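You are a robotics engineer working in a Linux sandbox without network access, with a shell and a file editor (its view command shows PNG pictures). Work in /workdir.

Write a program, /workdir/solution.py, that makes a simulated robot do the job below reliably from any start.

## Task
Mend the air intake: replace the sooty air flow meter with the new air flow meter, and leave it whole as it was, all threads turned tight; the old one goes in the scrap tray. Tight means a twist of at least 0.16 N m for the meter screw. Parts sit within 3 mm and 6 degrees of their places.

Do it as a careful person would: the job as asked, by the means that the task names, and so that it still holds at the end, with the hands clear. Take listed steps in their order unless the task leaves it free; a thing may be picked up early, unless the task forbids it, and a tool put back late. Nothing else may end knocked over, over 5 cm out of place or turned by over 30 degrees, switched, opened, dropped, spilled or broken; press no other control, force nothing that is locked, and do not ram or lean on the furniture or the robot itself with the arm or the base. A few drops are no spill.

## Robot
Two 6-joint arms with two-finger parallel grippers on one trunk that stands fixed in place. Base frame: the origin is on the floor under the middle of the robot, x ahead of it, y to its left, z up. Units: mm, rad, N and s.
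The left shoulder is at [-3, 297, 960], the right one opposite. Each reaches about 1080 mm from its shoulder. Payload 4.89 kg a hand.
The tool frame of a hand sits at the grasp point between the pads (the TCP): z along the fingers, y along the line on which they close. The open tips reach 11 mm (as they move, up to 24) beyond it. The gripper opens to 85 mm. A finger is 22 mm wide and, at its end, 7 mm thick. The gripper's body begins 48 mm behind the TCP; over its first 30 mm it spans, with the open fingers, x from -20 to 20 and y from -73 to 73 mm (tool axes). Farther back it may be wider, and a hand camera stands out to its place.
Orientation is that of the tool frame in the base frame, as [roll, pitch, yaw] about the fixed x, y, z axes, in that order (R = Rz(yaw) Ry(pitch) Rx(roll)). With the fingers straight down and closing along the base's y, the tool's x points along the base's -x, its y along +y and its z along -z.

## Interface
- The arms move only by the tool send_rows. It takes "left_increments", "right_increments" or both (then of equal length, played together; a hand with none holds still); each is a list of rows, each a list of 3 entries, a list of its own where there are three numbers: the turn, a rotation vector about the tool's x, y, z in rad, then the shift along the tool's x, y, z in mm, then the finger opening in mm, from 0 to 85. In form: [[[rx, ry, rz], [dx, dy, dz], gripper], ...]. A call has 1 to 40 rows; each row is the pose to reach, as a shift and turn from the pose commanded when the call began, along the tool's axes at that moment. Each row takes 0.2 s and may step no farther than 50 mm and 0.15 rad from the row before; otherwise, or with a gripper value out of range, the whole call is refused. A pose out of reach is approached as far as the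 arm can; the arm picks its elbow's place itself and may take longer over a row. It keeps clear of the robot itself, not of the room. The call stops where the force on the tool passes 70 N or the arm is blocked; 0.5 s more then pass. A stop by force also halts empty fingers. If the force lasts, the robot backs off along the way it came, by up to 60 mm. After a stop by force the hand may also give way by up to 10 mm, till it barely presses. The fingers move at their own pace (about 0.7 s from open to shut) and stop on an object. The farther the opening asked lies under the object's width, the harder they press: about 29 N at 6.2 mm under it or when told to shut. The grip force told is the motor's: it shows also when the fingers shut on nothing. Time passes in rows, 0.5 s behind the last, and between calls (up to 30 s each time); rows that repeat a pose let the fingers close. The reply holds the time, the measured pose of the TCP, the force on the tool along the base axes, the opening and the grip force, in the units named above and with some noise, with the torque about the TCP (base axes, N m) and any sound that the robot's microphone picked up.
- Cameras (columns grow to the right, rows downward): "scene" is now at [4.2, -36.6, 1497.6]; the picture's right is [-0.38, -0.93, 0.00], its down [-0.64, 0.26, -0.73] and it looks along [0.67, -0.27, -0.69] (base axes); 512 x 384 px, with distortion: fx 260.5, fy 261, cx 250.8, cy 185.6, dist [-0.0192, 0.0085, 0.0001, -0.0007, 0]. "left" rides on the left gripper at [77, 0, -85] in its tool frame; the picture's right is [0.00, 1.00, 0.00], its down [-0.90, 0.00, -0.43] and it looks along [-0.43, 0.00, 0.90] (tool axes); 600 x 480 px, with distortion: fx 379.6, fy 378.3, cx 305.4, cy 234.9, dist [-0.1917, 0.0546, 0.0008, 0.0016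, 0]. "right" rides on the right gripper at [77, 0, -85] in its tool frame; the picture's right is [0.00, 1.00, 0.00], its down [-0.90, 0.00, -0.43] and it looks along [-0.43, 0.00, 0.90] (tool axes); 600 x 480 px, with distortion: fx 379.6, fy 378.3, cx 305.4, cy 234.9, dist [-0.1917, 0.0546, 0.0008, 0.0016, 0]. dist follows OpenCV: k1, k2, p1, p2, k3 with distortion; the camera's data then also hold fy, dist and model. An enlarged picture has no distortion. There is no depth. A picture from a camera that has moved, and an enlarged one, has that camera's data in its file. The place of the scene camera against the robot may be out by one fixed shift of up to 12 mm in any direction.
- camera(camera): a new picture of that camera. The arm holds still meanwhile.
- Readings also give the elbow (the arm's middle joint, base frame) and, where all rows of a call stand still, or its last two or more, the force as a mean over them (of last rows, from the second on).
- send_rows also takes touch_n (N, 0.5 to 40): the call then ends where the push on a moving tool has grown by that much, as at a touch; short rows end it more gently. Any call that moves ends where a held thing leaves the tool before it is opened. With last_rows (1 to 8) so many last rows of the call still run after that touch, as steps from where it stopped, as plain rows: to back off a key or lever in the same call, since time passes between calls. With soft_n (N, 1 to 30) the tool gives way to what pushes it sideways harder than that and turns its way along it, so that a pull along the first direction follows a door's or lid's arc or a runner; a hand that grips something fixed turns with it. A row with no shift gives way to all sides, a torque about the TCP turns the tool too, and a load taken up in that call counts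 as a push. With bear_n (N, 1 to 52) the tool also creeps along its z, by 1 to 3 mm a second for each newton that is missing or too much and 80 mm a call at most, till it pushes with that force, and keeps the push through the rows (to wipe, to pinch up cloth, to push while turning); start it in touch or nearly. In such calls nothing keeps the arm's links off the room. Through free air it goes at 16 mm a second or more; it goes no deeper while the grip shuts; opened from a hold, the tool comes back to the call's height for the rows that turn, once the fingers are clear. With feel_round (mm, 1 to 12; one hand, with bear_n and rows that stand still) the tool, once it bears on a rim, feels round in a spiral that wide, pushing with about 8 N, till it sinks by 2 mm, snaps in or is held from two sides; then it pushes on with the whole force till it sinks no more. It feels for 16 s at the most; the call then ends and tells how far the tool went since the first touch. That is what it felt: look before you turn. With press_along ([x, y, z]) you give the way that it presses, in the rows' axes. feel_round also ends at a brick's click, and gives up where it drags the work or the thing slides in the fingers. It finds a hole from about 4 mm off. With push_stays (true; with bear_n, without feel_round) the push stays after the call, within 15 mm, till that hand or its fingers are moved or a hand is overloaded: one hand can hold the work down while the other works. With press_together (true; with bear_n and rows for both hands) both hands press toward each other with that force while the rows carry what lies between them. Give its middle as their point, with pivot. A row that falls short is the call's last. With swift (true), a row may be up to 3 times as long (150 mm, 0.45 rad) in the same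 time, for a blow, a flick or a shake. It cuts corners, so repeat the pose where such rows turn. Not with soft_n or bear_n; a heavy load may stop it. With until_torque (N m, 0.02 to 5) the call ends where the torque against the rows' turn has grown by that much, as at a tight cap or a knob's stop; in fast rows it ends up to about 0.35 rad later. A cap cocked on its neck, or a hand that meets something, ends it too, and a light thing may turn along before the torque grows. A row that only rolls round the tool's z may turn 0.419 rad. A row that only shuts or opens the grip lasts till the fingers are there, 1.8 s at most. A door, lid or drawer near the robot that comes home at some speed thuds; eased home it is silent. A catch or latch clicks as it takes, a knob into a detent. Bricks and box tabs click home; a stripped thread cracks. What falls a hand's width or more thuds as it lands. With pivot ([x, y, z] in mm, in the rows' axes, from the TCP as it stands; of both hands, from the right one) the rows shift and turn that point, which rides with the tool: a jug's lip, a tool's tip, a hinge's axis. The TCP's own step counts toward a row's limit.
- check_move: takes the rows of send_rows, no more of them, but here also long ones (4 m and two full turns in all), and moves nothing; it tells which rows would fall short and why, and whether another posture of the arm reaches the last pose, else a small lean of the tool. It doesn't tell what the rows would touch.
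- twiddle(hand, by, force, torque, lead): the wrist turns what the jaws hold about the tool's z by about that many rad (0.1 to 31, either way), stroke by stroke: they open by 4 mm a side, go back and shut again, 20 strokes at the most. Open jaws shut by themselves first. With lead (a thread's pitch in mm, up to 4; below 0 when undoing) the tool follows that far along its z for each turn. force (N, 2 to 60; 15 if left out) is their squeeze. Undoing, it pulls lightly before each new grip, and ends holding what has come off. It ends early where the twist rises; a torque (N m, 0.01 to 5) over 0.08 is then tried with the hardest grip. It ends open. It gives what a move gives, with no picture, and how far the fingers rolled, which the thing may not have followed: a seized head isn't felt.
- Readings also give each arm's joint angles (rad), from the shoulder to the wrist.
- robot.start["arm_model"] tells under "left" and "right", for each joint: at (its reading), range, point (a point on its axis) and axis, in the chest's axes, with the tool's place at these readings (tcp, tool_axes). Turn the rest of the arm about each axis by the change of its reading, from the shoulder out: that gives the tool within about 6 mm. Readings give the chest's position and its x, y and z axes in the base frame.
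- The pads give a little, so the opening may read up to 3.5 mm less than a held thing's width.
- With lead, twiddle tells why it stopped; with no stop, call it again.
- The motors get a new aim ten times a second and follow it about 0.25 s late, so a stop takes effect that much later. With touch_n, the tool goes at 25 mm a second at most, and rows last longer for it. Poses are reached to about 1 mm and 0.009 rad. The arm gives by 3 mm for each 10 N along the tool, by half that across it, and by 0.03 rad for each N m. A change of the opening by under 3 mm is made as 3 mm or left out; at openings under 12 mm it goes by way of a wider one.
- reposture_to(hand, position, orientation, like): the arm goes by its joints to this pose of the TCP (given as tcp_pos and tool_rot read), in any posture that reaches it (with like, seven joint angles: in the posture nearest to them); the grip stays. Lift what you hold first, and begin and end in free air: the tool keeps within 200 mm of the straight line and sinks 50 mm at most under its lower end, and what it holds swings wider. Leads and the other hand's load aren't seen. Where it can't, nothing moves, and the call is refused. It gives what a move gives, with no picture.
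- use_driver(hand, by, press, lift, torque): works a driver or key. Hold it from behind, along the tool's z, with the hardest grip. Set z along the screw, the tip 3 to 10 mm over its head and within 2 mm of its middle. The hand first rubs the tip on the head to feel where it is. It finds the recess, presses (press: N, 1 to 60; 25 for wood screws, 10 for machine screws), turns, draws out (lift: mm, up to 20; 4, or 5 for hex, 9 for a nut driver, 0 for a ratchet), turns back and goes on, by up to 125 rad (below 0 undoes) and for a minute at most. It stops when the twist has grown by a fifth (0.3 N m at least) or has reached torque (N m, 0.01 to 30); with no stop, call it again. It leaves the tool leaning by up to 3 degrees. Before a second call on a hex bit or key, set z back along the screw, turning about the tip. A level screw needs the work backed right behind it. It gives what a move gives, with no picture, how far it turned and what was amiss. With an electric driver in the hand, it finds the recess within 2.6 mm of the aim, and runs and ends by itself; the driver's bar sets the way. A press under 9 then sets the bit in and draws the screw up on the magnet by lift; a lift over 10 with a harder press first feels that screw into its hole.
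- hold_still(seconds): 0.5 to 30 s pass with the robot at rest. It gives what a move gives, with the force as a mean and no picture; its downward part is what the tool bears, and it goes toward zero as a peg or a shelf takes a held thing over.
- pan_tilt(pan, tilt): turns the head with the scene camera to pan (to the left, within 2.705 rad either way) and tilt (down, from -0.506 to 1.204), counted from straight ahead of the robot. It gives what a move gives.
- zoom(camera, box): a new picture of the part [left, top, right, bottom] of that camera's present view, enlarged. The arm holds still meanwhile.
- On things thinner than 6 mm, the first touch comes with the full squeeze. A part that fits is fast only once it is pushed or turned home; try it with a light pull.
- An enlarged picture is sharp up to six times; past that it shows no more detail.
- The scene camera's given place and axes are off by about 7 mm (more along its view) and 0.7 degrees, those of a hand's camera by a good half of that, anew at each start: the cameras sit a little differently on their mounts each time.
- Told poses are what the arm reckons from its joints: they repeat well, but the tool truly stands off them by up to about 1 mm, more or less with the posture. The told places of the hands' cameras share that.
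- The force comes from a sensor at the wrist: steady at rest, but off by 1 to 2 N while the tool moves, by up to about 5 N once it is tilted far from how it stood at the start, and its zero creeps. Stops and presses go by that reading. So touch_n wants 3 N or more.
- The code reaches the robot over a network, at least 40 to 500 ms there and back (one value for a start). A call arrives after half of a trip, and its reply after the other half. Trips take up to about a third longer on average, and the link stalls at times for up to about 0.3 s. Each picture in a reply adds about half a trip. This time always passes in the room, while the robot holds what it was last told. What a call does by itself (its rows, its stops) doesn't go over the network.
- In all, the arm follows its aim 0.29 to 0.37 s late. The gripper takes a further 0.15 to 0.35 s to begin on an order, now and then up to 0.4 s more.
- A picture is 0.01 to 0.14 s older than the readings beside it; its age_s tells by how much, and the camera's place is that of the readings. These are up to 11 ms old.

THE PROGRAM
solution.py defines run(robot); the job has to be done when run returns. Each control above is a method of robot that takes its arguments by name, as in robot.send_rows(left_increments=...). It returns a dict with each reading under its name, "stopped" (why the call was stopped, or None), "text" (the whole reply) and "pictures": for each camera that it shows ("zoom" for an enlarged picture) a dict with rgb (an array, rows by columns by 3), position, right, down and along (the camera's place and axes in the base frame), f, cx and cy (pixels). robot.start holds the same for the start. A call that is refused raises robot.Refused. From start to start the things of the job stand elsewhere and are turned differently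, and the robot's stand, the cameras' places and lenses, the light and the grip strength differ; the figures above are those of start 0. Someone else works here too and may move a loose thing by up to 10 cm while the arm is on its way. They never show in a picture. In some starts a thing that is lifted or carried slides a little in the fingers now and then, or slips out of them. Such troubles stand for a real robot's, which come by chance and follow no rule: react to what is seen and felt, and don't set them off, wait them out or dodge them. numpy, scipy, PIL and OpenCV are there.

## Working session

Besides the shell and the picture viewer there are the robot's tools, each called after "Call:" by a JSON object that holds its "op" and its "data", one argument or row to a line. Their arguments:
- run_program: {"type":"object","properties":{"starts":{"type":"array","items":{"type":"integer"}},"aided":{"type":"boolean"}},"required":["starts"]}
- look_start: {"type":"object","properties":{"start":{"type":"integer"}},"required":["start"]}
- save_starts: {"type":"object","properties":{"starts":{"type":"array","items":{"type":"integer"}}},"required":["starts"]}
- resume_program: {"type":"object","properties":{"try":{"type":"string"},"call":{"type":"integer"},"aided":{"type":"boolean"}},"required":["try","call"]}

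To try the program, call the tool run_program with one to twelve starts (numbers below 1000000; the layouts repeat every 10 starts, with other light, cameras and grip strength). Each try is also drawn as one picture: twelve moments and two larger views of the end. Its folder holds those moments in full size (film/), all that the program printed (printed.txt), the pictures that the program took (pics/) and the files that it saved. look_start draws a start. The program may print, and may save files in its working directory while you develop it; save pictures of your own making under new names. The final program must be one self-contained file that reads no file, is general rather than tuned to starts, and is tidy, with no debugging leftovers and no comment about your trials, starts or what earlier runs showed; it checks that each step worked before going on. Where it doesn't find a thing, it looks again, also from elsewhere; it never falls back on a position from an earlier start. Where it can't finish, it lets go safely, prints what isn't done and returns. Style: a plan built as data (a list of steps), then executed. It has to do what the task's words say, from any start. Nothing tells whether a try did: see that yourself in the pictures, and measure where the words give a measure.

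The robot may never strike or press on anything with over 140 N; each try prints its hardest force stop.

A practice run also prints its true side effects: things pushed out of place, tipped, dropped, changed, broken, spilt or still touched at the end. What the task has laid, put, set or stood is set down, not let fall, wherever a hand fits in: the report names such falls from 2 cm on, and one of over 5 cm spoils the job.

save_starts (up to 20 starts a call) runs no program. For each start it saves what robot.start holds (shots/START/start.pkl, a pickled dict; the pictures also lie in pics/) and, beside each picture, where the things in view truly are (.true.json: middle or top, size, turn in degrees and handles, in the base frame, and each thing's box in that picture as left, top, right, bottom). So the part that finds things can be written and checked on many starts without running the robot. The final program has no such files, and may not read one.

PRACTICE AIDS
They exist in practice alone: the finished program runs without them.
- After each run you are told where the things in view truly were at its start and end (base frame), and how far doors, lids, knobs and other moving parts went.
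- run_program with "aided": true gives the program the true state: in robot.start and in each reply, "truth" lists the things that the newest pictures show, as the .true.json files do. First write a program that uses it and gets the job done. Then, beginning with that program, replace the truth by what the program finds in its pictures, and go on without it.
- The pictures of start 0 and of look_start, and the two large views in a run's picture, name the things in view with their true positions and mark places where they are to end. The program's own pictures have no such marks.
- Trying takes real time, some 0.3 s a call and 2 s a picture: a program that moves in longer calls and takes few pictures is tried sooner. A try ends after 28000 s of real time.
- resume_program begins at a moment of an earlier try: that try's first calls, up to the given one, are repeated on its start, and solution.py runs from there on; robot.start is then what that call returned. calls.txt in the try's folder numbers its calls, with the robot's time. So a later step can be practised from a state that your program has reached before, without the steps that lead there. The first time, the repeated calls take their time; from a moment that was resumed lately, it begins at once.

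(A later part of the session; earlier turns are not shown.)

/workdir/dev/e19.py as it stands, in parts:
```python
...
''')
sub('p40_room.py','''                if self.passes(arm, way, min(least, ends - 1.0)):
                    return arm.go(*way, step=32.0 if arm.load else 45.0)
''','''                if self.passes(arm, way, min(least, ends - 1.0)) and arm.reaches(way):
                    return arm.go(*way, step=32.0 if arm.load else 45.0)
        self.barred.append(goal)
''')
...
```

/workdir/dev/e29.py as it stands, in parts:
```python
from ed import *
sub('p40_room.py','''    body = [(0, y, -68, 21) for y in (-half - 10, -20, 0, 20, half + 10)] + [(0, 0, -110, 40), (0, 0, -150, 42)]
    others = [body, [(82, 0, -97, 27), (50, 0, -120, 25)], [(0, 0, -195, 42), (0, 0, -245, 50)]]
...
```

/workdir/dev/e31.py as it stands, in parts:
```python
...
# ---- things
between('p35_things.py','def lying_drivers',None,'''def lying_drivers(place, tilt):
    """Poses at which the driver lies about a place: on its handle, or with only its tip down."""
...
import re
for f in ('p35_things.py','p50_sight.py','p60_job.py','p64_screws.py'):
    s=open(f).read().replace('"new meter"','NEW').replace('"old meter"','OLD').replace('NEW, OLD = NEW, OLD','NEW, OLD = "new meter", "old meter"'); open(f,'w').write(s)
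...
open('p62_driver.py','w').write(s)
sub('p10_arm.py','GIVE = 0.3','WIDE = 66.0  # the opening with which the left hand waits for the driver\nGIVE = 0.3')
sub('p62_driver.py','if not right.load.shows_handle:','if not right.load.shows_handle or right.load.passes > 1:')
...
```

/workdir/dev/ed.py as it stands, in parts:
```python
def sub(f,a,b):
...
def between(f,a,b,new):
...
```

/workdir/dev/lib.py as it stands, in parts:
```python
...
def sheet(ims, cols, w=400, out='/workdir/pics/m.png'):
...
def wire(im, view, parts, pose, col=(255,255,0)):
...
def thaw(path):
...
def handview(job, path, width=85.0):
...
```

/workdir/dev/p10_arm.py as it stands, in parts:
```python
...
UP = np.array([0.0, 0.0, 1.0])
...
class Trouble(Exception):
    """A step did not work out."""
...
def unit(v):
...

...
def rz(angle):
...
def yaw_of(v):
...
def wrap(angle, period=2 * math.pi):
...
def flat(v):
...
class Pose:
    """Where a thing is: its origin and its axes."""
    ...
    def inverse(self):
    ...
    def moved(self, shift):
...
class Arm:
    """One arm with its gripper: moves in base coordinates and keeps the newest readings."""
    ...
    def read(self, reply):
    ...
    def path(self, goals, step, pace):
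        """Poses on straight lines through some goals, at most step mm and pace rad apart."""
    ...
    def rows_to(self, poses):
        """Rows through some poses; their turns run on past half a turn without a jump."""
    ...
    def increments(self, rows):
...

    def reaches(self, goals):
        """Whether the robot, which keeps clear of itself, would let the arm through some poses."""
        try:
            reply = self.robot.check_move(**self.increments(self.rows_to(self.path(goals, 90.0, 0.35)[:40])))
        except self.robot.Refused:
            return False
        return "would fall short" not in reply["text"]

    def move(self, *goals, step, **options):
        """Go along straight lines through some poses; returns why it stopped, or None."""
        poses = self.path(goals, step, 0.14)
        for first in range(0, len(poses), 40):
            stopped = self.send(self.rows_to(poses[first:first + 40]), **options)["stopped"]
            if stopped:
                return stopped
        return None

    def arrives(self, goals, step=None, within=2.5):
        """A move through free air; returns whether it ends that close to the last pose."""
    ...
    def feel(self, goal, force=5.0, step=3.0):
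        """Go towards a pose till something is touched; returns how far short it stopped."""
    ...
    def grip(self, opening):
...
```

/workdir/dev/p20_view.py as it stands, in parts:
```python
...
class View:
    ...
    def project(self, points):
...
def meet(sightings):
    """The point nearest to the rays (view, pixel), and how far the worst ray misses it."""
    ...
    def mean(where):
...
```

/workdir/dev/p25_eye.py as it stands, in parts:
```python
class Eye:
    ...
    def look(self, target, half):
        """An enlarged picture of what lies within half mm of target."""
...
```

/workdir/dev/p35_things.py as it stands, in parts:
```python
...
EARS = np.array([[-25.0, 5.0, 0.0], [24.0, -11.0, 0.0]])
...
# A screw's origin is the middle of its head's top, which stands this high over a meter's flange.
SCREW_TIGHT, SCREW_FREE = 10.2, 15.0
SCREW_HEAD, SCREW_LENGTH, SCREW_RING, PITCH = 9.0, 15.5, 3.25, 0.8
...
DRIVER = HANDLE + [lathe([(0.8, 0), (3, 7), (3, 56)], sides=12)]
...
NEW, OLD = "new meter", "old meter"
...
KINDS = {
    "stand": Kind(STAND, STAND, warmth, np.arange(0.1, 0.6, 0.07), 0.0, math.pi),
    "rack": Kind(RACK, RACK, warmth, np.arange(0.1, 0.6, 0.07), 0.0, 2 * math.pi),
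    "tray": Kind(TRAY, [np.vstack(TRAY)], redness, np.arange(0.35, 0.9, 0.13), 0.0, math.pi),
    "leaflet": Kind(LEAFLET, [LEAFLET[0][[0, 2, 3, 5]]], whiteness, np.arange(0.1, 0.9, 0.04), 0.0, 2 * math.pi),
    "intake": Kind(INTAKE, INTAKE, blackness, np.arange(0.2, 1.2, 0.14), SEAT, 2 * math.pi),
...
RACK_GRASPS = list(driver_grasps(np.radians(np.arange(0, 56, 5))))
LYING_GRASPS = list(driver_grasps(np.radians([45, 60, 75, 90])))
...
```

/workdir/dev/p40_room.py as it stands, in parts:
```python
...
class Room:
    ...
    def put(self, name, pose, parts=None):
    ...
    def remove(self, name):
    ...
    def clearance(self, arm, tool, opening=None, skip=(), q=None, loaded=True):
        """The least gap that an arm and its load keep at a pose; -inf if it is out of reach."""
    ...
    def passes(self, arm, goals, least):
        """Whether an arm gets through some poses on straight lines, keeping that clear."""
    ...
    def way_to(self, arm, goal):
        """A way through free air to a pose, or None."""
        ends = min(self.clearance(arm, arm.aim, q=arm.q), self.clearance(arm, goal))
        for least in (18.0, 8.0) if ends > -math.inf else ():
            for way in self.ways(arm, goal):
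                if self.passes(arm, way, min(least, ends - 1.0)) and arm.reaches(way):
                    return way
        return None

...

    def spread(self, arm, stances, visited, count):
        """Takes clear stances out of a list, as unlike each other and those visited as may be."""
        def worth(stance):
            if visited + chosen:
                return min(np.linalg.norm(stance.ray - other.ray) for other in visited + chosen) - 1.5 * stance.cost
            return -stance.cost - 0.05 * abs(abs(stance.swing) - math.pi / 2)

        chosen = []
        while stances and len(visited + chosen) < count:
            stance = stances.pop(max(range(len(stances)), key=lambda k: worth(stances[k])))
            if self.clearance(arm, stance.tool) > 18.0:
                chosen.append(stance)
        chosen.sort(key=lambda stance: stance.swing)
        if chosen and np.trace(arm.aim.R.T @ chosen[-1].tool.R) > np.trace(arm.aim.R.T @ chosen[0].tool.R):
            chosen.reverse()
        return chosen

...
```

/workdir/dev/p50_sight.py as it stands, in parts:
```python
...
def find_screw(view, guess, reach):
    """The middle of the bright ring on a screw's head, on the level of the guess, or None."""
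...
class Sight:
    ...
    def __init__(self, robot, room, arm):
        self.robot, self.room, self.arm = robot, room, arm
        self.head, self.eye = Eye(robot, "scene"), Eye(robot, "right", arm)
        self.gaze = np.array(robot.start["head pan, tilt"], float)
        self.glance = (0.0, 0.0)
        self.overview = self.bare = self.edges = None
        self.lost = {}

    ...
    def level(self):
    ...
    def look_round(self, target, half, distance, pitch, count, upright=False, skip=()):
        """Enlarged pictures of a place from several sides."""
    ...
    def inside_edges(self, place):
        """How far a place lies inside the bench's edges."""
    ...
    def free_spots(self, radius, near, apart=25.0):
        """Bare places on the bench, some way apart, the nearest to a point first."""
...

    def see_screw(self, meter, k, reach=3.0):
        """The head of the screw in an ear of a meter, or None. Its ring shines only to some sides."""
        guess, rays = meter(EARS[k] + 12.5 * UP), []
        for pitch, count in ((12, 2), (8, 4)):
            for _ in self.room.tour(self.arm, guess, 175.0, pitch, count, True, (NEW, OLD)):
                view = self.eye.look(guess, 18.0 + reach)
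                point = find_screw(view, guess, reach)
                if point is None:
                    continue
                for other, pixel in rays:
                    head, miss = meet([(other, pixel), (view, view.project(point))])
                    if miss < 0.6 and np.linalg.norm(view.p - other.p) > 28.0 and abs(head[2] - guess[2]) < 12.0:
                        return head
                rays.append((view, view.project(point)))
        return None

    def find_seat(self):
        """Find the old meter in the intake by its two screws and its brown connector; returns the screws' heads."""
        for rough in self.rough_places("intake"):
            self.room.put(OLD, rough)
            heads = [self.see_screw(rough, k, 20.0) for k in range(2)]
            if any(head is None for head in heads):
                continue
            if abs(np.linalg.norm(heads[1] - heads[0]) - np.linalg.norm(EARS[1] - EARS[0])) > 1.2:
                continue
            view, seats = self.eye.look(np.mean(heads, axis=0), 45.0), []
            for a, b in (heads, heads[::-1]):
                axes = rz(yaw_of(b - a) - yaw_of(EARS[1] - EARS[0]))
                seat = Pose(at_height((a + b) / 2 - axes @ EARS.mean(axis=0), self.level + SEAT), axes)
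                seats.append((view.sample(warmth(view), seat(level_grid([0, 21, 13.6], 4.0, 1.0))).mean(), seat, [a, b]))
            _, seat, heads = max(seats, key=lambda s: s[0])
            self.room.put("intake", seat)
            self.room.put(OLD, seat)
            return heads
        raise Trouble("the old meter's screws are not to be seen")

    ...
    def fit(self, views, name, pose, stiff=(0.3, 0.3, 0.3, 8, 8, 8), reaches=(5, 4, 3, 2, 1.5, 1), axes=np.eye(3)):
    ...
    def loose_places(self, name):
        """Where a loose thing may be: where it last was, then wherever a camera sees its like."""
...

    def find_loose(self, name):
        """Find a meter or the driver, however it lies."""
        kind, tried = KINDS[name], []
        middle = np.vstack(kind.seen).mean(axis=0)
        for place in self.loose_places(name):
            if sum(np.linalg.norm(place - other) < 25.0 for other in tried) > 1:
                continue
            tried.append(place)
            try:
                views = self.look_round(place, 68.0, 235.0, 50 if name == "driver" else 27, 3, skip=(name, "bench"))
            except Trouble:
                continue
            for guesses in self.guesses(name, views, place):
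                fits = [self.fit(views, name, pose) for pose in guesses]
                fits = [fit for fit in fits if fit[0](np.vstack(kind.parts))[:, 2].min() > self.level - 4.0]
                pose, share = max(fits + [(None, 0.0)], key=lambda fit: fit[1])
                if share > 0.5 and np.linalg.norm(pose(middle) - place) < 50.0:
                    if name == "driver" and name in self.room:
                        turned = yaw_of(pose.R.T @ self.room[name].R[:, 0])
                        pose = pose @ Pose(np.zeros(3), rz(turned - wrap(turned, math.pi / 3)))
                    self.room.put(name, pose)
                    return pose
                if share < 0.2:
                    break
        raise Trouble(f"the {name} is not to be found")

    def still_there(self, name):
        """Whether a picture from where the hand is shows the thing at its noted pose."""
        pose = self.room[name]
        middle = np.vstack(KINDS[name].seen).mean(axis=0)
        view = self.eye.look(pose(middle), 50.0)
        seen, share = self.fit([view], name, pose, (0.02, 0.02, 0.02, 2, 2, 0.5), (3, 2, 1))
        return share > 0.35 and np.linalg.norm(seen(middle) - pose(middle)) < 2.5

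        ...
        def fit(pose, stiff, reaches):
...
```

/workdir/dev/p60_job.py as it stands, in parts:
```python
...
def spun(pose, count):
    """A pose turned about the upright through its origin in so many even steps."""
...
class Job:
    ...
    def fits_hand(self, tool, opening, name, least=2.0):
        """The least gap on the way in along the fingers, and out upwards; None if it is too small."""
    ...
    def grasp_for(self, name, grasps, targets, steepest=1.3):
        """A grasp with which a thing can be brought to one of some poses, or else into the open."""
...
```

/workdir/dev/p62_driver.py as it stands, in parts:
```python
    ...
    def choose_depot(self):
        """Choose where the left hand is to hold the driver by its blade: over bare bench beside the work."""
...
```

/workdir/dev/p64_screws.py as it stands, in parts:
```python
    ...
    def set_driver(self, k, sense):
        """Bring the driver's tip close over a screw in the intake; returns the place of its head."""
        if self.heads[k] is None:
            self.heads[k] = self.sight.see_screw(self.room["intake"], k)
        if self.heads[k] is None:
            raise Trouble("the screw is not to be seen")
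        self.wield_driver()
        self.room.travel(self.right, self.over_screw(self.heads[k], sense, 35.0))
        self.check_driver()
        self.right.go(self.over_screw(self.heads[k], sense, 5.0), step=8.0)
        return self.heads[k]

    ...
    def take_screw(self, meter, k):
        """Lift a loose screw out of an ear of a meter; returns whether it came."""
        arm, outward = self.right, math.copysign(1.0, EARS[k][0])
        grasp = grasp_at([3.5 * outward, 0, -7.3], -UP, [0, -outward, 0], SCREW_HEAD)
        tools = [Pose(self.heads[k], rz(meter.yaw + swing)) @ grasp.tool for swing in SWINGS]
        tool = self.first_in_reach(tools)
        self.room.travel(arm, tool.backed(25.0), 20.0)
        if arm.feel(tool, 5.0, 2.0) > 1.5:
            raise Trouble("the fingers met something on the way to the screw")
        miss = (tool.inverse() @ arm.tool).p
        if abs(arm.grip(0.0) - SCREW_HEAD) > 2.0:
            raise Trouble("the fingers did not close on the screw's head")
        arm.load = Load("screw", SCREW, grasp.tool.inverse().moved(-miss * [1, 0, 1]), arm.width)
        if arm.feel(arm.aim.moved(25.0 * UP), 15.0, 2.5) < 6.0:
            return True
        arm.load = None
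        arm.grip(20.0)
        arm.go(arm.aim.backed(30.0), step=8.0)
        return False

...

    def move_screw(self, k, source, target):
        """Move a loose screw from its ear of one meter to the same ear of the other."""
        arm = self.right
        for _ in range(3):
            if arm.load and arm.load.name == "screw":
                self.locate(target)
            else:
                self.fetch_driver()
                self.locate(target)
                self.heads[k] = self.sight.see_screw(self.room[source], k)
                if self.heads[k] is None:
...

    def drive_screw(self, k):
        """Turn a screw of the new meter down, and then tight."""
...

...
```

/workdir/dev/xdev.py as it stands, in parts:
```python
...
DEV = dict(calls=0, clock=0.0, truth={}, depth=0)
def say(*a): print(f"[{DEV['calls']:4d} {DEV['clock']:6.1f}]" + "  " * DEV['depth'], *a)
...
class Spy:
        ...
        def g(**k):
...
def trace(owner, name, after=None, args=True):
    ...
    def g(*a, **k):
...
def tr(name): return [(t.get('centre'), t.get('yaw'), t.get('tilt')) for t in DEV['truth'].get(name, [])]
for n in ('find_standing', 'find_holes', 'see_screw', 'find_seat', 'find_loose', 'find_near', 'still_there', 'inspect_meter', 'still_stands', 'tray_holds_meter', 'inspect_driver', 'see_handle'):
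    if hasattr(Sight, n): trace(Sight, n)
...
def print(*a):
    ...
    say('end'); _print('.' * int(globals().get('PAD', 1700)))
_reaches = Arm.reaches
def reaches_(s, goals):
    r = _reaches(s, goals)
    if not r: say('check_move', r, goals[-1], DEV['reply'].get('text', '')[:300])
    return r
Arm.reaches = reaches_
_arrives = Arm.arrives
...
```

View /workdir/pics/m.png

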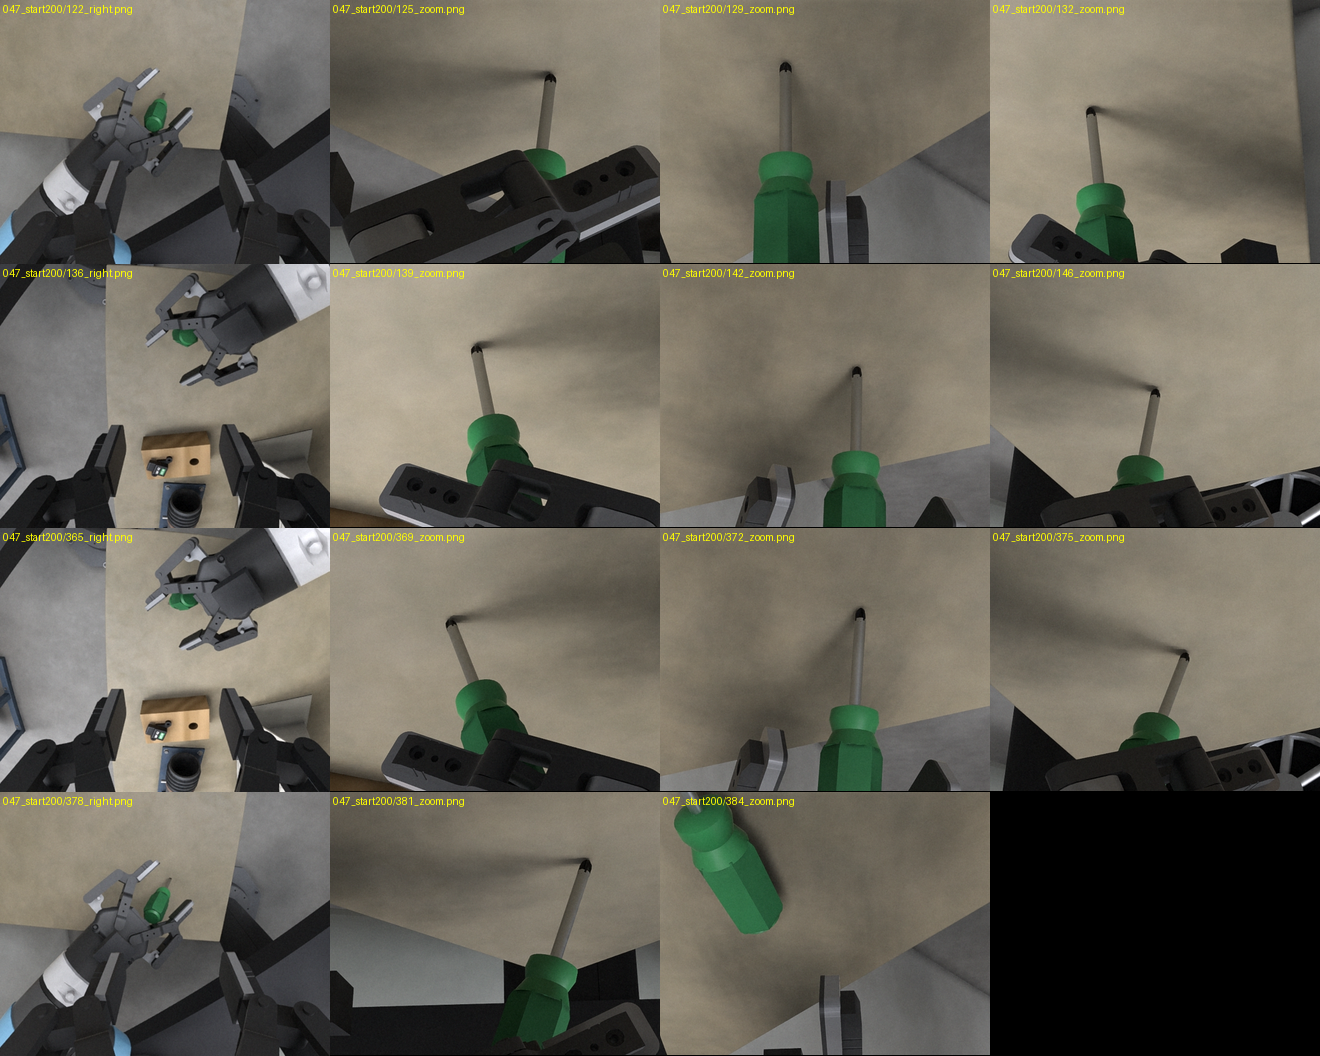

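```bash
cd /workdir/dev; cat > t54.py <<'EOF'
from lib import *
import os
runs=['046_start9%d'%k for k in range(10)]+['043_start8%d'%k for k in range(10)]
for run in runs:
    if not os.path.exists(f'/workdir/runs/{run}/state4.pkl'): print(run,'-'); continue
    job=thaw(run+'/state4.pkl'); t=time.time()
    try: job.choose_depot()
    except Trouble as e: print(run,e); continue
    st=job.room['stand'].p; aside = st + 240.0 * unit(flat(st - job.room["intake"].p))
    sp=[s for s in job.sight.free_spots(70.0, aside) if np.linalg.norm(s - st) > 215.0]
    print(run,'stand',np.round(st[:2]),'depot',np.round(job.depot.p[:2]),round(math.degrees(job.left_post.yaw))-180,'edge',round(job.sight.inside_edges(job.depot.p)),'| spots',len(sp),' '.join(f'{job.sight.inside_edges(s):.0f}' for s in sp[:14]),f'{time.time()-t:.1f}s')
EOF
python3 t54.py
```

```text
046_start90 stand [ 615. -120.] depot [425.  20.] -90 edge 121 | spots 19 121 106 134 92 106 134 106 78 134 106 77 133 105 162 0.3s
046_start91 stand [662. -61.] depot [522. 129.] -90 edge 127 | spots 24 127 99 127 127 99 99 127 99 127 156 99 71 127 99 0.3s
046_start92 stand [772.  24.] depot [642. 214.] -45 edge 156 | spots 28 156 156 127 156 127 184 127 156 99 127 184 99 156 99 0.6s
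046_start93 stand [653. -57.] depot [473. 103.] -90 edge 113 | spots 22 113 113 85 113 85 130 85 113 101 141 85 102 85 113 0.3s
046_start94 stand [661. -75.] depot [481.  85.] -90 edge 134 | spots 24 134 128 106 134 128 106 106 99 78 100 99 134 78 78 0.3s
046_start95 stand [ 626. -109.] depot [446.  51.] -90 edge 127 | spots 26 127 124 99 127 125 99 99 96 97 71 95 127 71 71 0.3s
046_start96 stand [ 625. -110.] depot [445.  50.] -90 edge 127 | spots 29 127 122 99 127 122 99 99 93 94 71 93 127 71 71 0.3s
046_start97 stand [725. -33.] depot [555. 137.] -60 edge 141 | spots 25 141 141 113 141 113 113 141 85 170 113 85 134 85 134 0.3s
046_start98 -
046_start99 stand [ 626. -109.] depot [446.  51.] -90 edge 127 | spots 24 127 127 99 127 127 99 99 99 99 71 98 127 71 156 0.3s
043_start80 stand [ 615. -119.] depot [425.  31.] -90 edge 125 | spots 21 125 96 99 127 97 95 99 71 127 71 71 99 71 127 0.3s
043_start81 stand [663. -60.] depot [523. 130.] -90 edge 126 | spots 22 126 98 125 126 97 98 125 97 127 153 99 124 96 127 0.3s
043_start82 stand [772.  23.] depot [642. 213.] -45 edge 148 | spots 25 148 148 120 148 120 177 120 148 92 120 177 92 148 92 0.5s
043_start83 stand [654. -58.] depot [474. 102.] -90 edge 113 | spots 22 113 113 85 113 85 130 85 113 101 141 85 101 85 113 0.3s
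043_start84 stand [661. -74.] depot [481.  86.] -90 edge 127 | spots 24 127 120 99 127 120 99 99 92 71 92 92 127 71 71 0.3s
043_start85 stand [ 626. -110.] depot [446.  50.] -90 edge 134 | spots 26 134 123 106 134 123 106 106 94 78 95 94 134 78 78 0.3s
043_start86 stand [ 626. -110.] depot [446.  50.] -90 edge 134 | spots 29 134 129 105 133 130 106 105 101 77 101 100 133 77 77 0.3s
043_start87 stand [726. -34.] depot [556. 136.] -60 edge 148 | spots 25 148 148 120 148 120 120 148 92 177 120 92 139 92 140 0.3s
043_start88 stand [655. -33.] depot [525. 167.] -90 edge 106 | spots 23 106 106 78 106 78 78 134 106 106 78 78 134 106 78 0.3s
043_start89 stand [ 626. -109.] depot [446.  51.] -90 edge 120 | spots 22 120 120 92 120 123 92 94 95 120 148 92 120 148 92 0.3s
```

```bash
cd /workdir/dev; cat p20_view.py | sed -n 1,200p | grep -n "def \|^class" ; sed -n '/^def round_scores/,/^def find_hole/p' p20_view.py; cat > t55.py <<'EOF'
from lib import *
import re, os, subprocess
def shots(run):
    calls=[(int(l.split()[0]),l.split()[3]) for l in open(f'/workdir/runs/{run}/calls.txt') if l.split()[0].isdigit()]
    s=[n for n,name in calls if name in('zoom','camera')]
    files=[f for f in sorted(glob.glob(f'/workdir/runs/{run}/pics/*.png'),key=lambda f:int(f.split('/')[-1].split('_')[0])) if '/000_' not in f]
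    return list(zip(s,files))
if __name__=='__main__':
  for run in ['047_start200','047_start202','046_start91','046_start93','046_start94','046_start95','046_start96','046_start99','043_start81','043_start82','043_start83']:
    job=thaw(run+'/state3.pkl'); S=shots(run); prev=0
    for l in open(f'/workdir/runs/{run}/printed.txt'):
        m=re.match(r'\[\s*(\d+)',l)
        if not m: continue
        n=int(m.group(1))
        m=re.search(r'see_screw \[P\(\[([^\]]*)\] y(\S+) t\S+\), (\d)\] -> (.*)',l)
        if m:
            meter=Pose(np.array(m.group(1).split(),float),rz(math.radians(float(m.group(2))))); k=int(m.group(3))
            res=None if 'None' in m.group(4) else np.array(m.group(4).strip().strip('[]').split(']')[0].split(),float)
            guess=meter(EARS[k]+15.3*UP); out=[]
            for c,f in S:
                if prev<c<=n:
                    v=handview(job,f[len('/workdir/runs/'):]); p=find_screw(v,guess,3.0)
                    d=v.R[:,2]; ray=unit(guess-v.p)
                    out.append(f"{math.degrees(yaw_of(ray)):.0f}:"+('-' if p is None else '(%.1f,%.1f)'%tuple((p-guess)[:2])))
            print(run[4:],n,'None' if res is None else np.round(res-guess,1),' '.join(out))
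        prev=n
EOF
python3 t55.py
```

```text
5:class View:
8:    def __init__(self, picture, mount):
20:    def remount(self, mount):
24:    def project(self, points):
36:    def rays(self, pixels):
44:    def on_level(self, pixels, z):
48:    def scale(self, point):
52:    def shows(self, points, margin=2.0):
56:    def sample(self, image, points):
62:    def logs(self):
67:def brightness(view):
71:def darkness(view):
75:def whiteness(view):
79:def warmth(view):
83:def redness(view):
87:def greenness(view):
91:def blackness(view):
96:def greyness(view):
101:def drabness(view):
106:def level_grid(centre, half, pitch):
113:def meet(sightings):
125:def round_scores(view, image, centre, half, inner, outer):
135:    def mean(where):
145:def trace_circle(view, image, centre, radius, reach, ridge=False):
167:def find_hole(view, guess, radius, reach, contrast=0.3):
178:def fit_mount(sightings, marks, apart):
183:    def misses(x):
def round_scores(view, image, centre, half, inner, outer):
    """For level points about centre, how far the image within the inner radii stands above all
    four quarters of the band between the outer radii. Returns the points and their scores."""
    pitch = inner[1] / 10
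    n = math.ceil(outer[1] / pitch)
    grid = level_grid(centre, half + n * pitch, pitch)
    patch = view.sample(image, grid)
    y, x = np.mgrid[-n:n + 1, -n:n + 1] * pitch
    r = np.hypot(x, y)

    def mean(where):
        return cv2.filter2D(patch, -1, (where / where.sum()).astype(np.float32))[n:-n, n:-n]

    band = (r >= outer[0]) & (r <= outer[1])
    quarters = [mean(band & side) for side in (x > abs(y), x < -abs(y), y > abs(x), y < -abs(x))]
    scores = mean((r >= inner[0]) & (r <= inner[1])) - (np.max(quarters, axis=0) + np.mean(quarters, axis=0)) / 2
    grid = grid[n:-n, n:-n]
    return grid, np.where(view.shows(grid), scores, -1.0)


def trace_circle(view, image, centre, radius, reach, ridge=False):
    """Fit a level circle, within reach of a guess, to the edge where the image falls outwards,
    or to its ridge. Returns its centre, its radius and the share of the rim that lies on it."""
    angles = np.linspace(0, 2 * math.pi, 72, endpoint=False)
    spokes = np.stack([np.cos(angles), np.sin(angles), 0 * angles], -1)
    centre, share = np.array(centre, float), 0.0
    for span in (reach, max(reach / 2.5, 0.5)):
        steps = radius + np.linspace(-span, span, 41)
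        values = view.sample(image, centre + spokes[:, None] * steps[None, :, None])
        values = ndimage.gaussian_filter1d(values, 1.0, axis=1)
        peaks = values - values.min(axis=1, keepdims=True) if ridge else -np.gradient(values, axis=1)
        weight = np.clip(peaks - 0.6 * peaks.max(axis=1, keepdims=True), 0, None) + 1e-12
        weight *= np.abs(np.arange(41) - peaks.argmax(axis=1)[:, None]) <= 10
        rim = spokes[:, :2] * ((weight * steps).sum(axis=1) / weight.sum(axis=1))[:, None]
        tolerance = max(0.08, 0.5 / view.scale(centre))
        fit = least_squares(lambda x: np.linalg.norm(rim - x[:2], axis=1) - x[2], [0.0, 0.0, radius],
                            loss="cauchy", f_scale=tolerance)
        centre, radius = centre + [fit.x[0], fit.x[1], 0.0], fit.x[2]
        share = np.mean(np.abs(fit.fun) < 2 * tolerance)
    return centre, radius, share


def find_hole(view, guess, radius, reach, contrast=0.3):
start200 510 [ 0.3 -0.3 -0. ] -73:(0.1,-0.3) 107:(0.5,-0.2)
start200 527 [-0.1 -0.5  0.6] 118:(-0.0,-0.3) -60:(-0.1,-0.6)
start200 540 [-0.1 -0.2  0.4] 104:(-0.0,-0.1) -76:(-0.2,-0.3)
start200 557 [0.4 0.3 1.2] -56:(0.3,-0.1) 125:(0.5,0.7)
start200 588 [ 0.3 -0.4  0.5] 118:(0.1,-0.4) -61:(0.5,-0.4)
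start200 605 [ 0.2 -0.8  1.1] -52:(0.1,-1.2) 126:(0.3,-0.4)
start200 621 [0.3 0.6 1.1] -55:- 123:(0.2,0.8) -176:(0.1,0.6)
start200 644 [ 0.4 -0.1  0.3] 120:(0.3,-0.2) -57:- -56:- 35:(0.5,0.0)
start200 676 [ 0.4 -0.6  0.7] -54:(0.3,-0.9) 128:(0.5,-0.3)
start200 693 [ 0.  -0.1 -0. ] -73:(0.0,-0.0) 107:(-0.0,-0.1)
start200 706 [ 0.4 -0.2  1.1] 122:(0.3,0.1) -57:- -54:- 34:(0.5,-0.2)
start200 723 [-0.3  0.   0.3] 104:(-0.2,0.1) -75:(-0.4,-0.1)
start202 335 [-0.   0.2  1.3] -71:- 107:(-0.1,0.5) 105:(-0.0,0.2) 46:(0.1,0.3)
start202 458 [ 0.1 -0.6  2.8] -71:- 106:(-0.0,-0.0) 107:(0.5,0.1) 47:(0.4,-0.4)
start202 487 [-1.1 -0.8  2. ] 119:(-1.3,-0.6) -61:- -61:- 27:(-0.8,-0.5)
start202 503 [-0.2  0.5  1.1] 104:(-0.2,0.7) -76:- -137:(-0.4,0.4)
start202 538 None 103:- -78:- -136:- -76:- 104:- 165:-
start202 556 None 102:- -77:- -136:- -76:- 104:- 163:-
start202 574 None 124:- -58:- -116:- -57:- 32:- 122:-
start202 600 None -76:- 104:- 165:- 103:- -77:- -137:-
start202 618 None -77:- 103:- 163:- 104:- -77:- -137:-
start202 636 None -58:- 123:- -178:- 122:- 31:- -58:-
start202 662 None 103:- -76:- -136:- -78:- 105:- 162:-
start202 680 None 103:- -76:- -135:- -75:- 104:- 164:-
start202 698 None 123:- -58:- -118:- -59:- 34:- 122:-
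start202 724 None -77:- 104:- 162:- 102:- -76:- -136:-
start202 742 None -77:- 104:- 164:- 104:- -76:- -135:-
start202 760 None -56:- 124:- 123:- 32:- -56:- -117:-
start202 786 None 102:- -76:- -135:- -76:- 105:- 163:-
start202 804 None 104:- -77:- -134:- -76:- 103:- 163:-
start202 822 None 124:- -57:- -118:- -57:- 31:- 122:-
start202 848 None -77:- 104:- 164:- 105:- -76:- -134:-
start202 866 None -77:- 104:- 162:- 103:- -77:- -137:-
start202 884 None -57:- 123:- -178:- 122:- 32:- -56:-
start202 910 None 102:- -77:- -136:- -77:- 104:- 163:-
start202 928 None 102:- -78:- -136:- -76:- 104:- 162:-
start202 946 None 123:- -57:- -57:- 32:- 123:- -179:-
start91 291 [-0.   0.7 -0.9] -75:- 102:(-0.1,0.4) 100:(-0.1,0.3) 13:(-0.0,0.7)
start91 314 [ 0.4 -0.3  1.5] -58:- 120:(0.2,-0.0) 122:(0.5,-0.0) 32:(0.6,-0.2)
start91 333 [-0.1  0.2 -0.2] -78:- 98:(-0.1,0.2) 97:(-0.1,-0.1) 9:(-0.1,0.2)
start91 353 [ 0.1 -0.9  0.2] 117:(0.1,-0.8) -62:- -123:(0.1,-0.9)
start91 409 [0.1 0.2 0.5] -75:- 104:(0.0,0.3) 105:(0.3,-0.1) 14:(0.2,0.3)
start91 418 [0.1 0.1 0.1] 101:(0.1,0.1) -79:- -138:(0.1,0.1)
start91 570 [-0.2  0.1 -4.5] -110:- 68:(-0.5,-0.8) 159:(0.3,-0.0)
start93 166 [ 0.   0.2 -2.5] -131:(0.3,0.6) 47:(-0.2,-0.2)
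start93 237 [0.3 0.3 0.1] -71:(0.2,0.2) 109:(0.4,0.4)
start93 260 [0.  0.5 0.1] 124:(0.1,0.7) -58:- -56:- 32:(-0.0,0.4)
start93 273 [ 0.1  0.2 -0.2] 105:(0.2,0.2) -76:(0.1,0.3)
start93 296 [-0.7 -0.2  0. ] -53:- 126:(-0.7,-0.3) 125:(-1.0,-0.3) 38:(-0.6,-0.2)
start93 346 [-0.   0.1 -1.1] -71:(0.1,0.4) 109:(-0.1,-0.2)
start93 352 [0.  0.1 0.1] 106:(0.1,0.1) -75:(-0.1,0.0)
start94 336 [-0.4  0.1 -0.5] -83:(-0.3,0.3) 99:(-0.5,0.0)
start94 356 [-0.1  0.4 -0.5] 114:(-0.3,0.3) -68:- -129:(0.1,0.4)
start94 369 [-0.1 -0.  -1.9] 95:(-0.3,-0.4) -84:(0.0,0.4)
start94 392 [-0.1 -0.5 -0.4] -63:- 117:(-0.2,-0.9) 112:(-0.3,-0.8) 22:(0.0,-0.3)
start94 445 [-0.3 -0.2 -0.6] -81:- 97:(-0.4,-0.2) 155:(-0.1,-0.3)
start94 454 [-0.1 -0.1 -0.2] 95:(-0.2,-0.0) -85:- -149:(0.1,-0.1)
start95 303 [0.  0.4 0.6] -72:(-0.0,0.3) 109:(0.1,0.6)
start95 326 [-0.1  0.5  0.1] -60:- 121:(-0.1,0.5) 127:(0.0,0.3) 33:(-0.1,0.6)
start95 339 [ 0.4 -0.2  0.2] 105:(0.4,-0.1) -76:(0.4,-0.2)
start95 359 [0.9 0.7 0.5] -56:- 123:(0.8,0.8) -173:(0.9,0.7)
start95 409 [-0.   0.   0.3] -74:(-0.0,-0.1) 109:(-0.0,0.1)
start95 415 [-0.1 -0.2 -0.2] 105:(-0.1,-0.3) -76:(-0.1,-0.2)
start95 540 [ 0.1  0.2 -3.3] -105:- 74:(-0.2,-0.3) 168:(0.7,-0.0)
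start96 224 [-0.3  0.2 -3.1] -129:(0.3,0.8) 50:(-0.7,-0.3)
start96 253 [ 0.1  0.1 -0.2] -128:(0.0,0.2) 51:(0.2,-0.0)
start96 310 [-0.4  0.4 -1. ] 75:(-0.6,0.2) -102:- -127:(-0.2,0.5)
start96 356 [ 0.1 -0.2 -0. ] -69:- 109:(0.1,-0.2) 111:(0.1,-0.1) 24:(0.1,-0.2)
start96 404 [-1.   0.9  1.1] -55:- 123:(-1.1,1.0) 129:(-0.8,1.4) 38:(-0.8,1.0)
start96 417 [-0.2  0.2 -0.3] 106:(-0.1,0.2) -72:(-0.3,0.2)
start96 440 [-0.3 -0.6 -1.4] -52:- 127:(-0.1,-0.8) 130:(-0.6,-0.7) 41:(-0.5,-0.8)
start96 495 [-0.1  0.2  0.4] -70:(-0.0,0.1) 111:(-0.2,0.2)
start96 501 [-0.2  0.1 -0.5] 108:(-0.1,-0.0) -73:(-0.3,0.2)
start99 197 [-0.1 -0.1 -0.8] -72:(-0.1,0.1) 108:(-0.1,-0.3)
start99 278 [-0.1 -0.1 -1. ] 109:(-0.0,-0.3) -72:(0.1,0.2) -130:(-0.1,-0.0)
start99 352 [-0.1 -0.1 -0.3] 108:(-0.4,-0.3) -72:(0.2,0.0)
start99 417 [ 0.2  0.2 -0.5] -72:- 107:(0.2,0.0) 109:(0.2,0.1) 19:(0.1,0.1)
start99 437 [0.4 0.  0.4] 121:(0.3,0.1) -59:- -118:(0.4,-0.0)
start99 450 [-0.2  0.1  0.6] 104:(-0.2,0.2) -77:(-0.1,-0.0)
start99 473 [ 0.5 -0.1  1. ] -57:(0.1,-0.1) 124:(0.3,-0.0) 127:(0.5,0.1) 37:(0.6,0.1)
start81 209 [ 0.2 -0.2 -1. ] -70:- 106:(0.3,-0.4) 109:(0.1,-0.3) 21:(0.1,-0.2)
start81 232 [ 0.2 -0.1  1.2] -54:- 126:(0.0,-0.0) 126:(0.0,-0.1) 39:(0.4,0.1)
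start81 245 [ 0.4 -0.4 -0.2] -75:(0.4,-0.3) 105:(0.4,-0.4)
start81 265 [-0.2  1.3 -0.1] 121:(-0.2,1.2) -58:- -116:(-0.2,1.2)
start81 316 [ 0.3 -0.2 -0.7] -74:(0.1,-0.0) 107:(0.4,-0.3)
start81 322 [ 0.1 -0.2  0.2] 104:(0.0,-0.2) -77:(0.1,-0.3)
start82 293 [-0.2  0.6  1. ] -75:- 105:(-0.2,0.8) 102:(-0.2,0.9) 42:(-0.1,0.7)
start82 316 [2.7 1.3 2.2] -60:- 121:(2.5,1.6) 120:(2.7,1.5) 30:(3.0,1.4)
start82 329 [0.1 0.  1. ] -80:(0.1,-0.1) 102:(-0.0,0.2)
start82 349 [ 0.  -0.1  3. ] 116:(-0.3,0.4) -63:- -124:(-0.1,-0.4)
start82 399 [-0.1  0.2  0.6] -75:(0.0,0.1) 104:(-0.2,0.3)
start82 405 [-0.1  0.1  0.9] 100:(-0.3,0.3) -79:(0.0,-0.0)
start83 244 [ 0.2  0.1 -0.5] -82:- 99:(0.0,-0.2) 96:(0.1,0.2) 5:(0.3,0.2)
start83 264 [ 0.3 -0.2 -0.9] 112:(0.1,-0.4) -68:- -133:(0.7,-0.1)
start83 277 [-0.1 -0.1  0. ] 94:(-0.3,-0.1) -85:(0.1,-0.1)
start83 303 [ 0.1 -0.9  0.9] -64:- 115:(-0.0,-0.8) 111:(-0.1,-0.8) 24:(0.3,-0.6)
start83 353 [-0.2 -0.2  0.7] -80:(0.3,-0.2) 99:(-0.7,-0.1)
start83 362 [-0.1 -0.5  0.3] 96:(-0.2,-0.3) -84:(0.1,-0.0) -147:(0.0,-0.5)
```

```bash
cd /workdir/dev; mkdir -p old4; cp p*.py old4/; cat > e32.py <<'EOF'
from ed import *
# check_move objections
between('p10_arm.py','    def reaches(self, goals):','    def move(self, *goals','''    def objection(self, goals):
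        """What the robot, which keeps clear of itself, has against a way through some poses, or None."""
        try:
            text = self.robot.check_move(**self.increments(self.rows_to(self.path(goals, 90.0, 0.35)[:40])))["text"]
        except self.robot.Refused as refusal:
            return f"refused: {refusal}"
        return text if "would fall short" in text else None

''')
sub('p40_room.py','''                if self.passes(arm, way, min(least, ends - 1.0)) and arm.reaches(way):
                    return way
''','''                if self.passes(arm, way, min(least, ends - 1.0)):
                    objection = arm.objection(way)
                    if objection is None or "no clear posture" in objection:
                        return None if objection else way
''')
between('p40_room.py','    def spread(self, arm','@@END@@' ,'') if False else None
s=open('p40_room.py').read(); s=s[:s.index('    def spread(self, arm')]+'''    def spread(self, arm, stances, visited, count, first):
        """Takes clear stances out of a list, as unlike each other and those visited as may be."""
        def worth(stance):
            if visited + chosen:
                return min(np.linalg.norm(stance.ray - other.ray) for other in visited + chosen) - 1.5 * stance.cost
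            if first is not None:
                return -stance.cost - np.linalg.norm(stance.ray - first)
            return -stance.cost - 0.05 * abs(abs(stance.swing) - math.pi / 2)

        chosen = []
        while stances and len(visited + chosen) < count:
            stance = stances.pop(max(range(len(stances)), key=lambda k: worth(stances[k])))
            if self.clearance(arm, stance.tool) > 18.0:
                chosen.append(stance)
        if first is None and chosen:
            chosen.sort(key=lambda stance: stance.swing)
            if np.trace(arm.aim.R.T @ chosen[-1].tool.R) > np.trace(arm.aim.R.T @ chosen[0].tool.R):
                chosen.reverse()
        return chosen

    def tour(self, arm, target, distance, pitch, count, upright=False, skip=(), first=None):
        """Takes the hand's camera round a point, and yields at each of so many stops. The pitch
        is in degrees; first is the ray along which to look first, if any."""
        stances, visited = list(self.stances(arm, target, distance, math.radians(pitch), upright, skip)), []
        for _ in range(7):
            for stance in self.spread(arm, stances, visited, count, first):
                way = self.way_to(arm, stance.tool)
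                if way and arm.arrives(way, within=20.0):
                    visited.append(stance)
                    yield
                else:
                    stances = [other._replace(cost=other.cost + 0.4 * (abs(other.swing - stance.swing) < 0.6))
                               for other in stances]
'''
open('p40_room.py','w').write(s)
sub('xdev.py','''_reaches = Arm.reaches
def reaches_(s, goals):
    r = _reaches(s, goals)
    if not r: say('check_move', r, goals[-1], DEV['reply'].get('text', '')[:300])
    return r
Arm.reaches = reaches_''','''_reaches = Arm.objection
def reaches_(s, goals):
    r = _reaches(s, goals)
    if r: say('check_move False', goals[-1], r[:300])
    return r
Arm.objection = reaches_''')
sub('xdev.py',"'see_screw', 'find_seat'","'see_screw', 'see_loose_screw', 'find_seat'")

# screws
between('p50_sight.py','    def see_screw(self','    def find_seat(self)','''    def screw_sightings(self, guess, reach):
        """Views that show a screw's head near a place, each with the head's middle on that level.
        Its ring shines only to some sides, so the side from which one was last seen is tried first."""
        for pitch, count, first in ((12, 2, self.shine), (8, 4, None)):
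            for _ in self.room.tour(self.arm, guess, 175.0, pitch, count, True, (NEW, OLD), first):
                view = self.eye.look(guess, 18.0 + reach)
                point = find_screw(view, guess, reach)
                if point is not None:
                    self.shine = unit(point - view.p)
                    yield view, point

    def see_screw(self, meter, k, reach=4.0):
        """The head of the screw in an ear of a meter, however far it is turned in, or None."""
        guess, rays = meter(EARS[k] + 12.5 * UP), []
        for view, point in self.screw_sightings(guess, reach):
            for other, pixel in rays:
                head, miss = meet([(other, pixel), (view, view.project(point))])
                if miss < 0.6 and np.linalg.norm(view.p - other.p) > 28.0 and abs(head[2] - guess[2]) < 12.0:
                    return head
            rays.append((view, view.project(point)))
        return None

    def see_loose_screw(self, meter, k):
        """The head of a screw that stands loose in an ear of a meter, or None."""
        return next((point for _, point in self.screw_sightings(meter(EARS[k] + SCREW_FREE * UP), 4.0)), None)

''')
sub('p50_sight.py','self.overview = self.bare = self.edges = None','self.overview = self.bare = self.edges = self.shine = None')
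sub('p35_things.py','SCREW_TIGHT, SCREW_FREE = 10.2, 15.0','SCREW_TIGHT, SCREW_FREE = 10.2, 15.0')
s=open('p64_screws.py').read()
i=s.index('    def move_screw'); j=s.index('    def drive_screw')
s=s[:i]+s[i:j].replace('self.sight.see_screw(','self.sight.see_loose_screw(')+s[j:]
open('p64_screws.py','w').write(s)
sub('p64_screws.py','''        if arm.feel(tool, 5.0, 2.0) > 1.5:
            raise Trouble("the fingers met something on the way to the screw")
        miss = (tool.inverse() @ arm.tool).p
        if abs(arm.grip(0.0) - SCREW_HEAD) > 2.0:
            raise Trouble("the fingers did not close on the screw's head")
''','''        for rise in (0.0, 1.6):
            if arm.feel(tool.moved(rise * UP), 5.0, 2.0) > 2.0:
                raise Trouble("the fingers met something on the way to the screw")
            miss = (tool.inverse() @ arm.tool).p
            if abs(arm.grip(0.0) - SCREW_HEAD) < 2.0:
                break
            arm.grip(20.0)
        else:
            raise Trouble("the fingers did not close on the screw's head")
''')
sub('p64_screws.py','[3.5 * outward, 0, -7.3]','[3.5 * outward, 0, -7.5]')

# find_loose
between('p50_sight.py','    def find_loose(self','    def still_there(self','''    def fit_loose(self, name, place):
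        """The pose at which a look from several sides shows a thing about a place, or None."""
        try:
            views = self.look_round(place, 68.0, 235.0, 50 if name == "driver" else 27, 3, skip=(name, "bench"))
        except Trouble:
            return None
        for guesses in self.guesses(name, views, place):
            fits = [self.fit(views, name, pose) for pose in guesses]
            fits = [fit for fit in fits if fit[0](np.vstack(KINDS[name].parts))[:, 2].min() > self.level - 4.0]
            pose, share = max(fits + [(None, 0.0)], key=lambda fit: fit[1])
            if not 0.2 < share < 0.5:
                return pose if share >= 0.5 else None
        return None

    def find_loose(self, name):
        """Find a meter or the driver, however it lies; a find at the rim of the pictures is looked at anew."""
        middle, tried = np.vstack(KINDS[name].seen).mean(axis=0), []
        for place in self.loose_places(name):
            while sum(np.linalg.norm(place - other) < 25.0 for other in tried) < 2:
                tried.append(place)
                pose = self.fit_loose(name, place)
                if pose is None:
                    break
                if np.linalg.norm(pose(middle) - place) < 50.0:
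                    if name == "driver" and name in self.room:
                        turned = yaw_of(pose.R.T @ self.room[name].R[:, 0])
                        pose = pose @ Pose(np.zeros(3), rz(turned - wrap(turned, math.pi / 3)))
                    self.room.put(name, pose)
                    return pose
                place = pose(middle)
        raise Trouble(f"the {name} is not to be found")

''')
EOF
python3 e32.py; cat > t56.py <<'EOF'
from lib import *
job=thaw('047_start200/state6.pkl'); s=job.sight
job.room.remove('driver'); job.right.load=None
for names in (['139','142','146'],['369','372','375']):
    views=[handview(job,f'047_start200/pics/{n}_zoom.png',60.0) for n in names]
    place=meet([(v,v.size/2) for v in views])[0]
    s.look_round=lambda *a,**k: views
    pose=s.fit_loose('driver',place); print(place,pose,pose(100*UP))
    job.room.put('driver',pose)
    t=time.time()
    try: g=job.grasp_for('driver',RACK_GRASPS if pose.tilt<0.5 else LYING_GRASPS,spun(job.depot,6),1.7); print(g.width,g.cost,pose@g.tool,job.fits_hand(pose@g.tool,g.width+14,'driver'))
    except Trouble as e: print(e)
    print(time.time()-t)
    job.room.remove('driver')
EOF
python3 t56.py
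```

```text
Traceback (most recent call last):
  File "/workdir/dev/t56.py", line 8, in <module>
    pose=s.fit_loose('driver',place); print(place,pose,pose(100*UP))
                                                       ~~~~^^^^^^^^
TypeError: 'NoneType' object is not callable
```

```bash
cd /workdir/dev; cat > t56.py <<'EOF'
from lib import *
job=thaw('047_start200/state6.pkl'); s=job.sight
job.room.remove('driver'); job.right.load=None
print(job.left.tool, job.depot)
ims=[]
for names in (['125','129','132'],['139','142','146'],['369','372','375']):
    views=[handview(job,f'047_start200/pics/{n}_zoom.png',60.0) for n in names]
    place=meet([(v,v.size/2) for v in views])[0]
    for guesses in s.guesses('driver',views,place):
        fits=[s.fit(views,'driver',p) for p in guesses]
        for p,sh in fits: print(np.round(place),p,round(sh,2),p(np.vstack(DRIVER))[:,2].min().round(), p(100*UP).round())
    p=max(fits,key=lambda f:f[1])[0]
    for v in views:
        im=v.rgb.astype(np.uint8).copy(); wire(im,v,DRIVER,p); ims.append(im)
sheet(ims,3)
EOF
python3 t56.py
```

```text
P([425.3  28.2 845. ] y89.9 t115.3) P([425.075  20.873 805.137] y-180.0 t0.0)
[395.  73. 760.] P([422.396 125.596 892.668] y158.6 t139.3) 0.33 791.0 [413.  61. 817.]
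[395.  73. 760.] P([416.478 112.268 903.769] y154.9 t148.2) 0.42 791.0 [413.  60. 819.]
[395.  73. 760.] P([418.948 122.759 896.117] y137.0 t141.1) 0.37 792.0 [413.  60. 818.]
[395.  73. 760.] P([408.514   7.743 755.336] y167.8 t44.4) 0.37 755.0 [415.  77. 827.]
[395.  73. 760.] P([407.301   9.017 753.614] y-179.7 t42.4) 0.37 753.0 [415.  76. 827.]
[395.  73. 760.] P([414.04   36.516 742.179] y-153.2 t13.5) 0.72 742.0 [412.  60. 839.]
[430.  50. 760.] P([477.722  34.52  730.203] y72.8 t37.8) 0.11 730.0 [419.  53. 809.]
[430.  50. 760.] P([474.937  38.321 728.46 ] y104.2 t34.0) 0.09 728.0 [421.  52. 811.]
[430.  50. 760.] P([476.235  35.753 729.161] y110.0 t35.4) 0.09 729.0 [420.  52. 811.]
[430.  50. 760.] P([370.33   70.251 888.847] y72.2 t147.4) 0.24 777.0 [421.  52. 805.]
[430.  50. 760.] P([370.668  69.44  889.225] y72.6 t147.8) 0.22 777.0 [421.  52. 805.]
[430.  50. 760.] P([374.416  64.332 892.734] y59.1 t150.7) 0.2 778.0 [421.  51. 806.]
[427.  50. 761.] P([404.504  89.85  910.165] y-167.9 t157.4) 0.42 790.0 [412.  52. 818.]
[427.  50. 761.] P([405.961  89.962 910.244] y-172.1 t157.2) 0.4 790.0 [413.  52. 818.]
[427.  50. 761.] P([410.225  79.816 913.915] y157.2 t163.1) 0.4 790.0 [413.  51. 818.]
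[427.  50. 761.] P([416.636  26.207 740.991] y-163.6 t18.5) 0.62 741.0 [411.  58. 836.]
[427.  50. 761.] P([414.668  28.436 740.492] y-146.7 t16.3) 0.64 740.0 [413.  56. 836.]
[427.  50. 761.] P([417.306  25.655 741.2  ] y-105.5 t19.0) 0.61 741.0 [411.  58. 836.]
```

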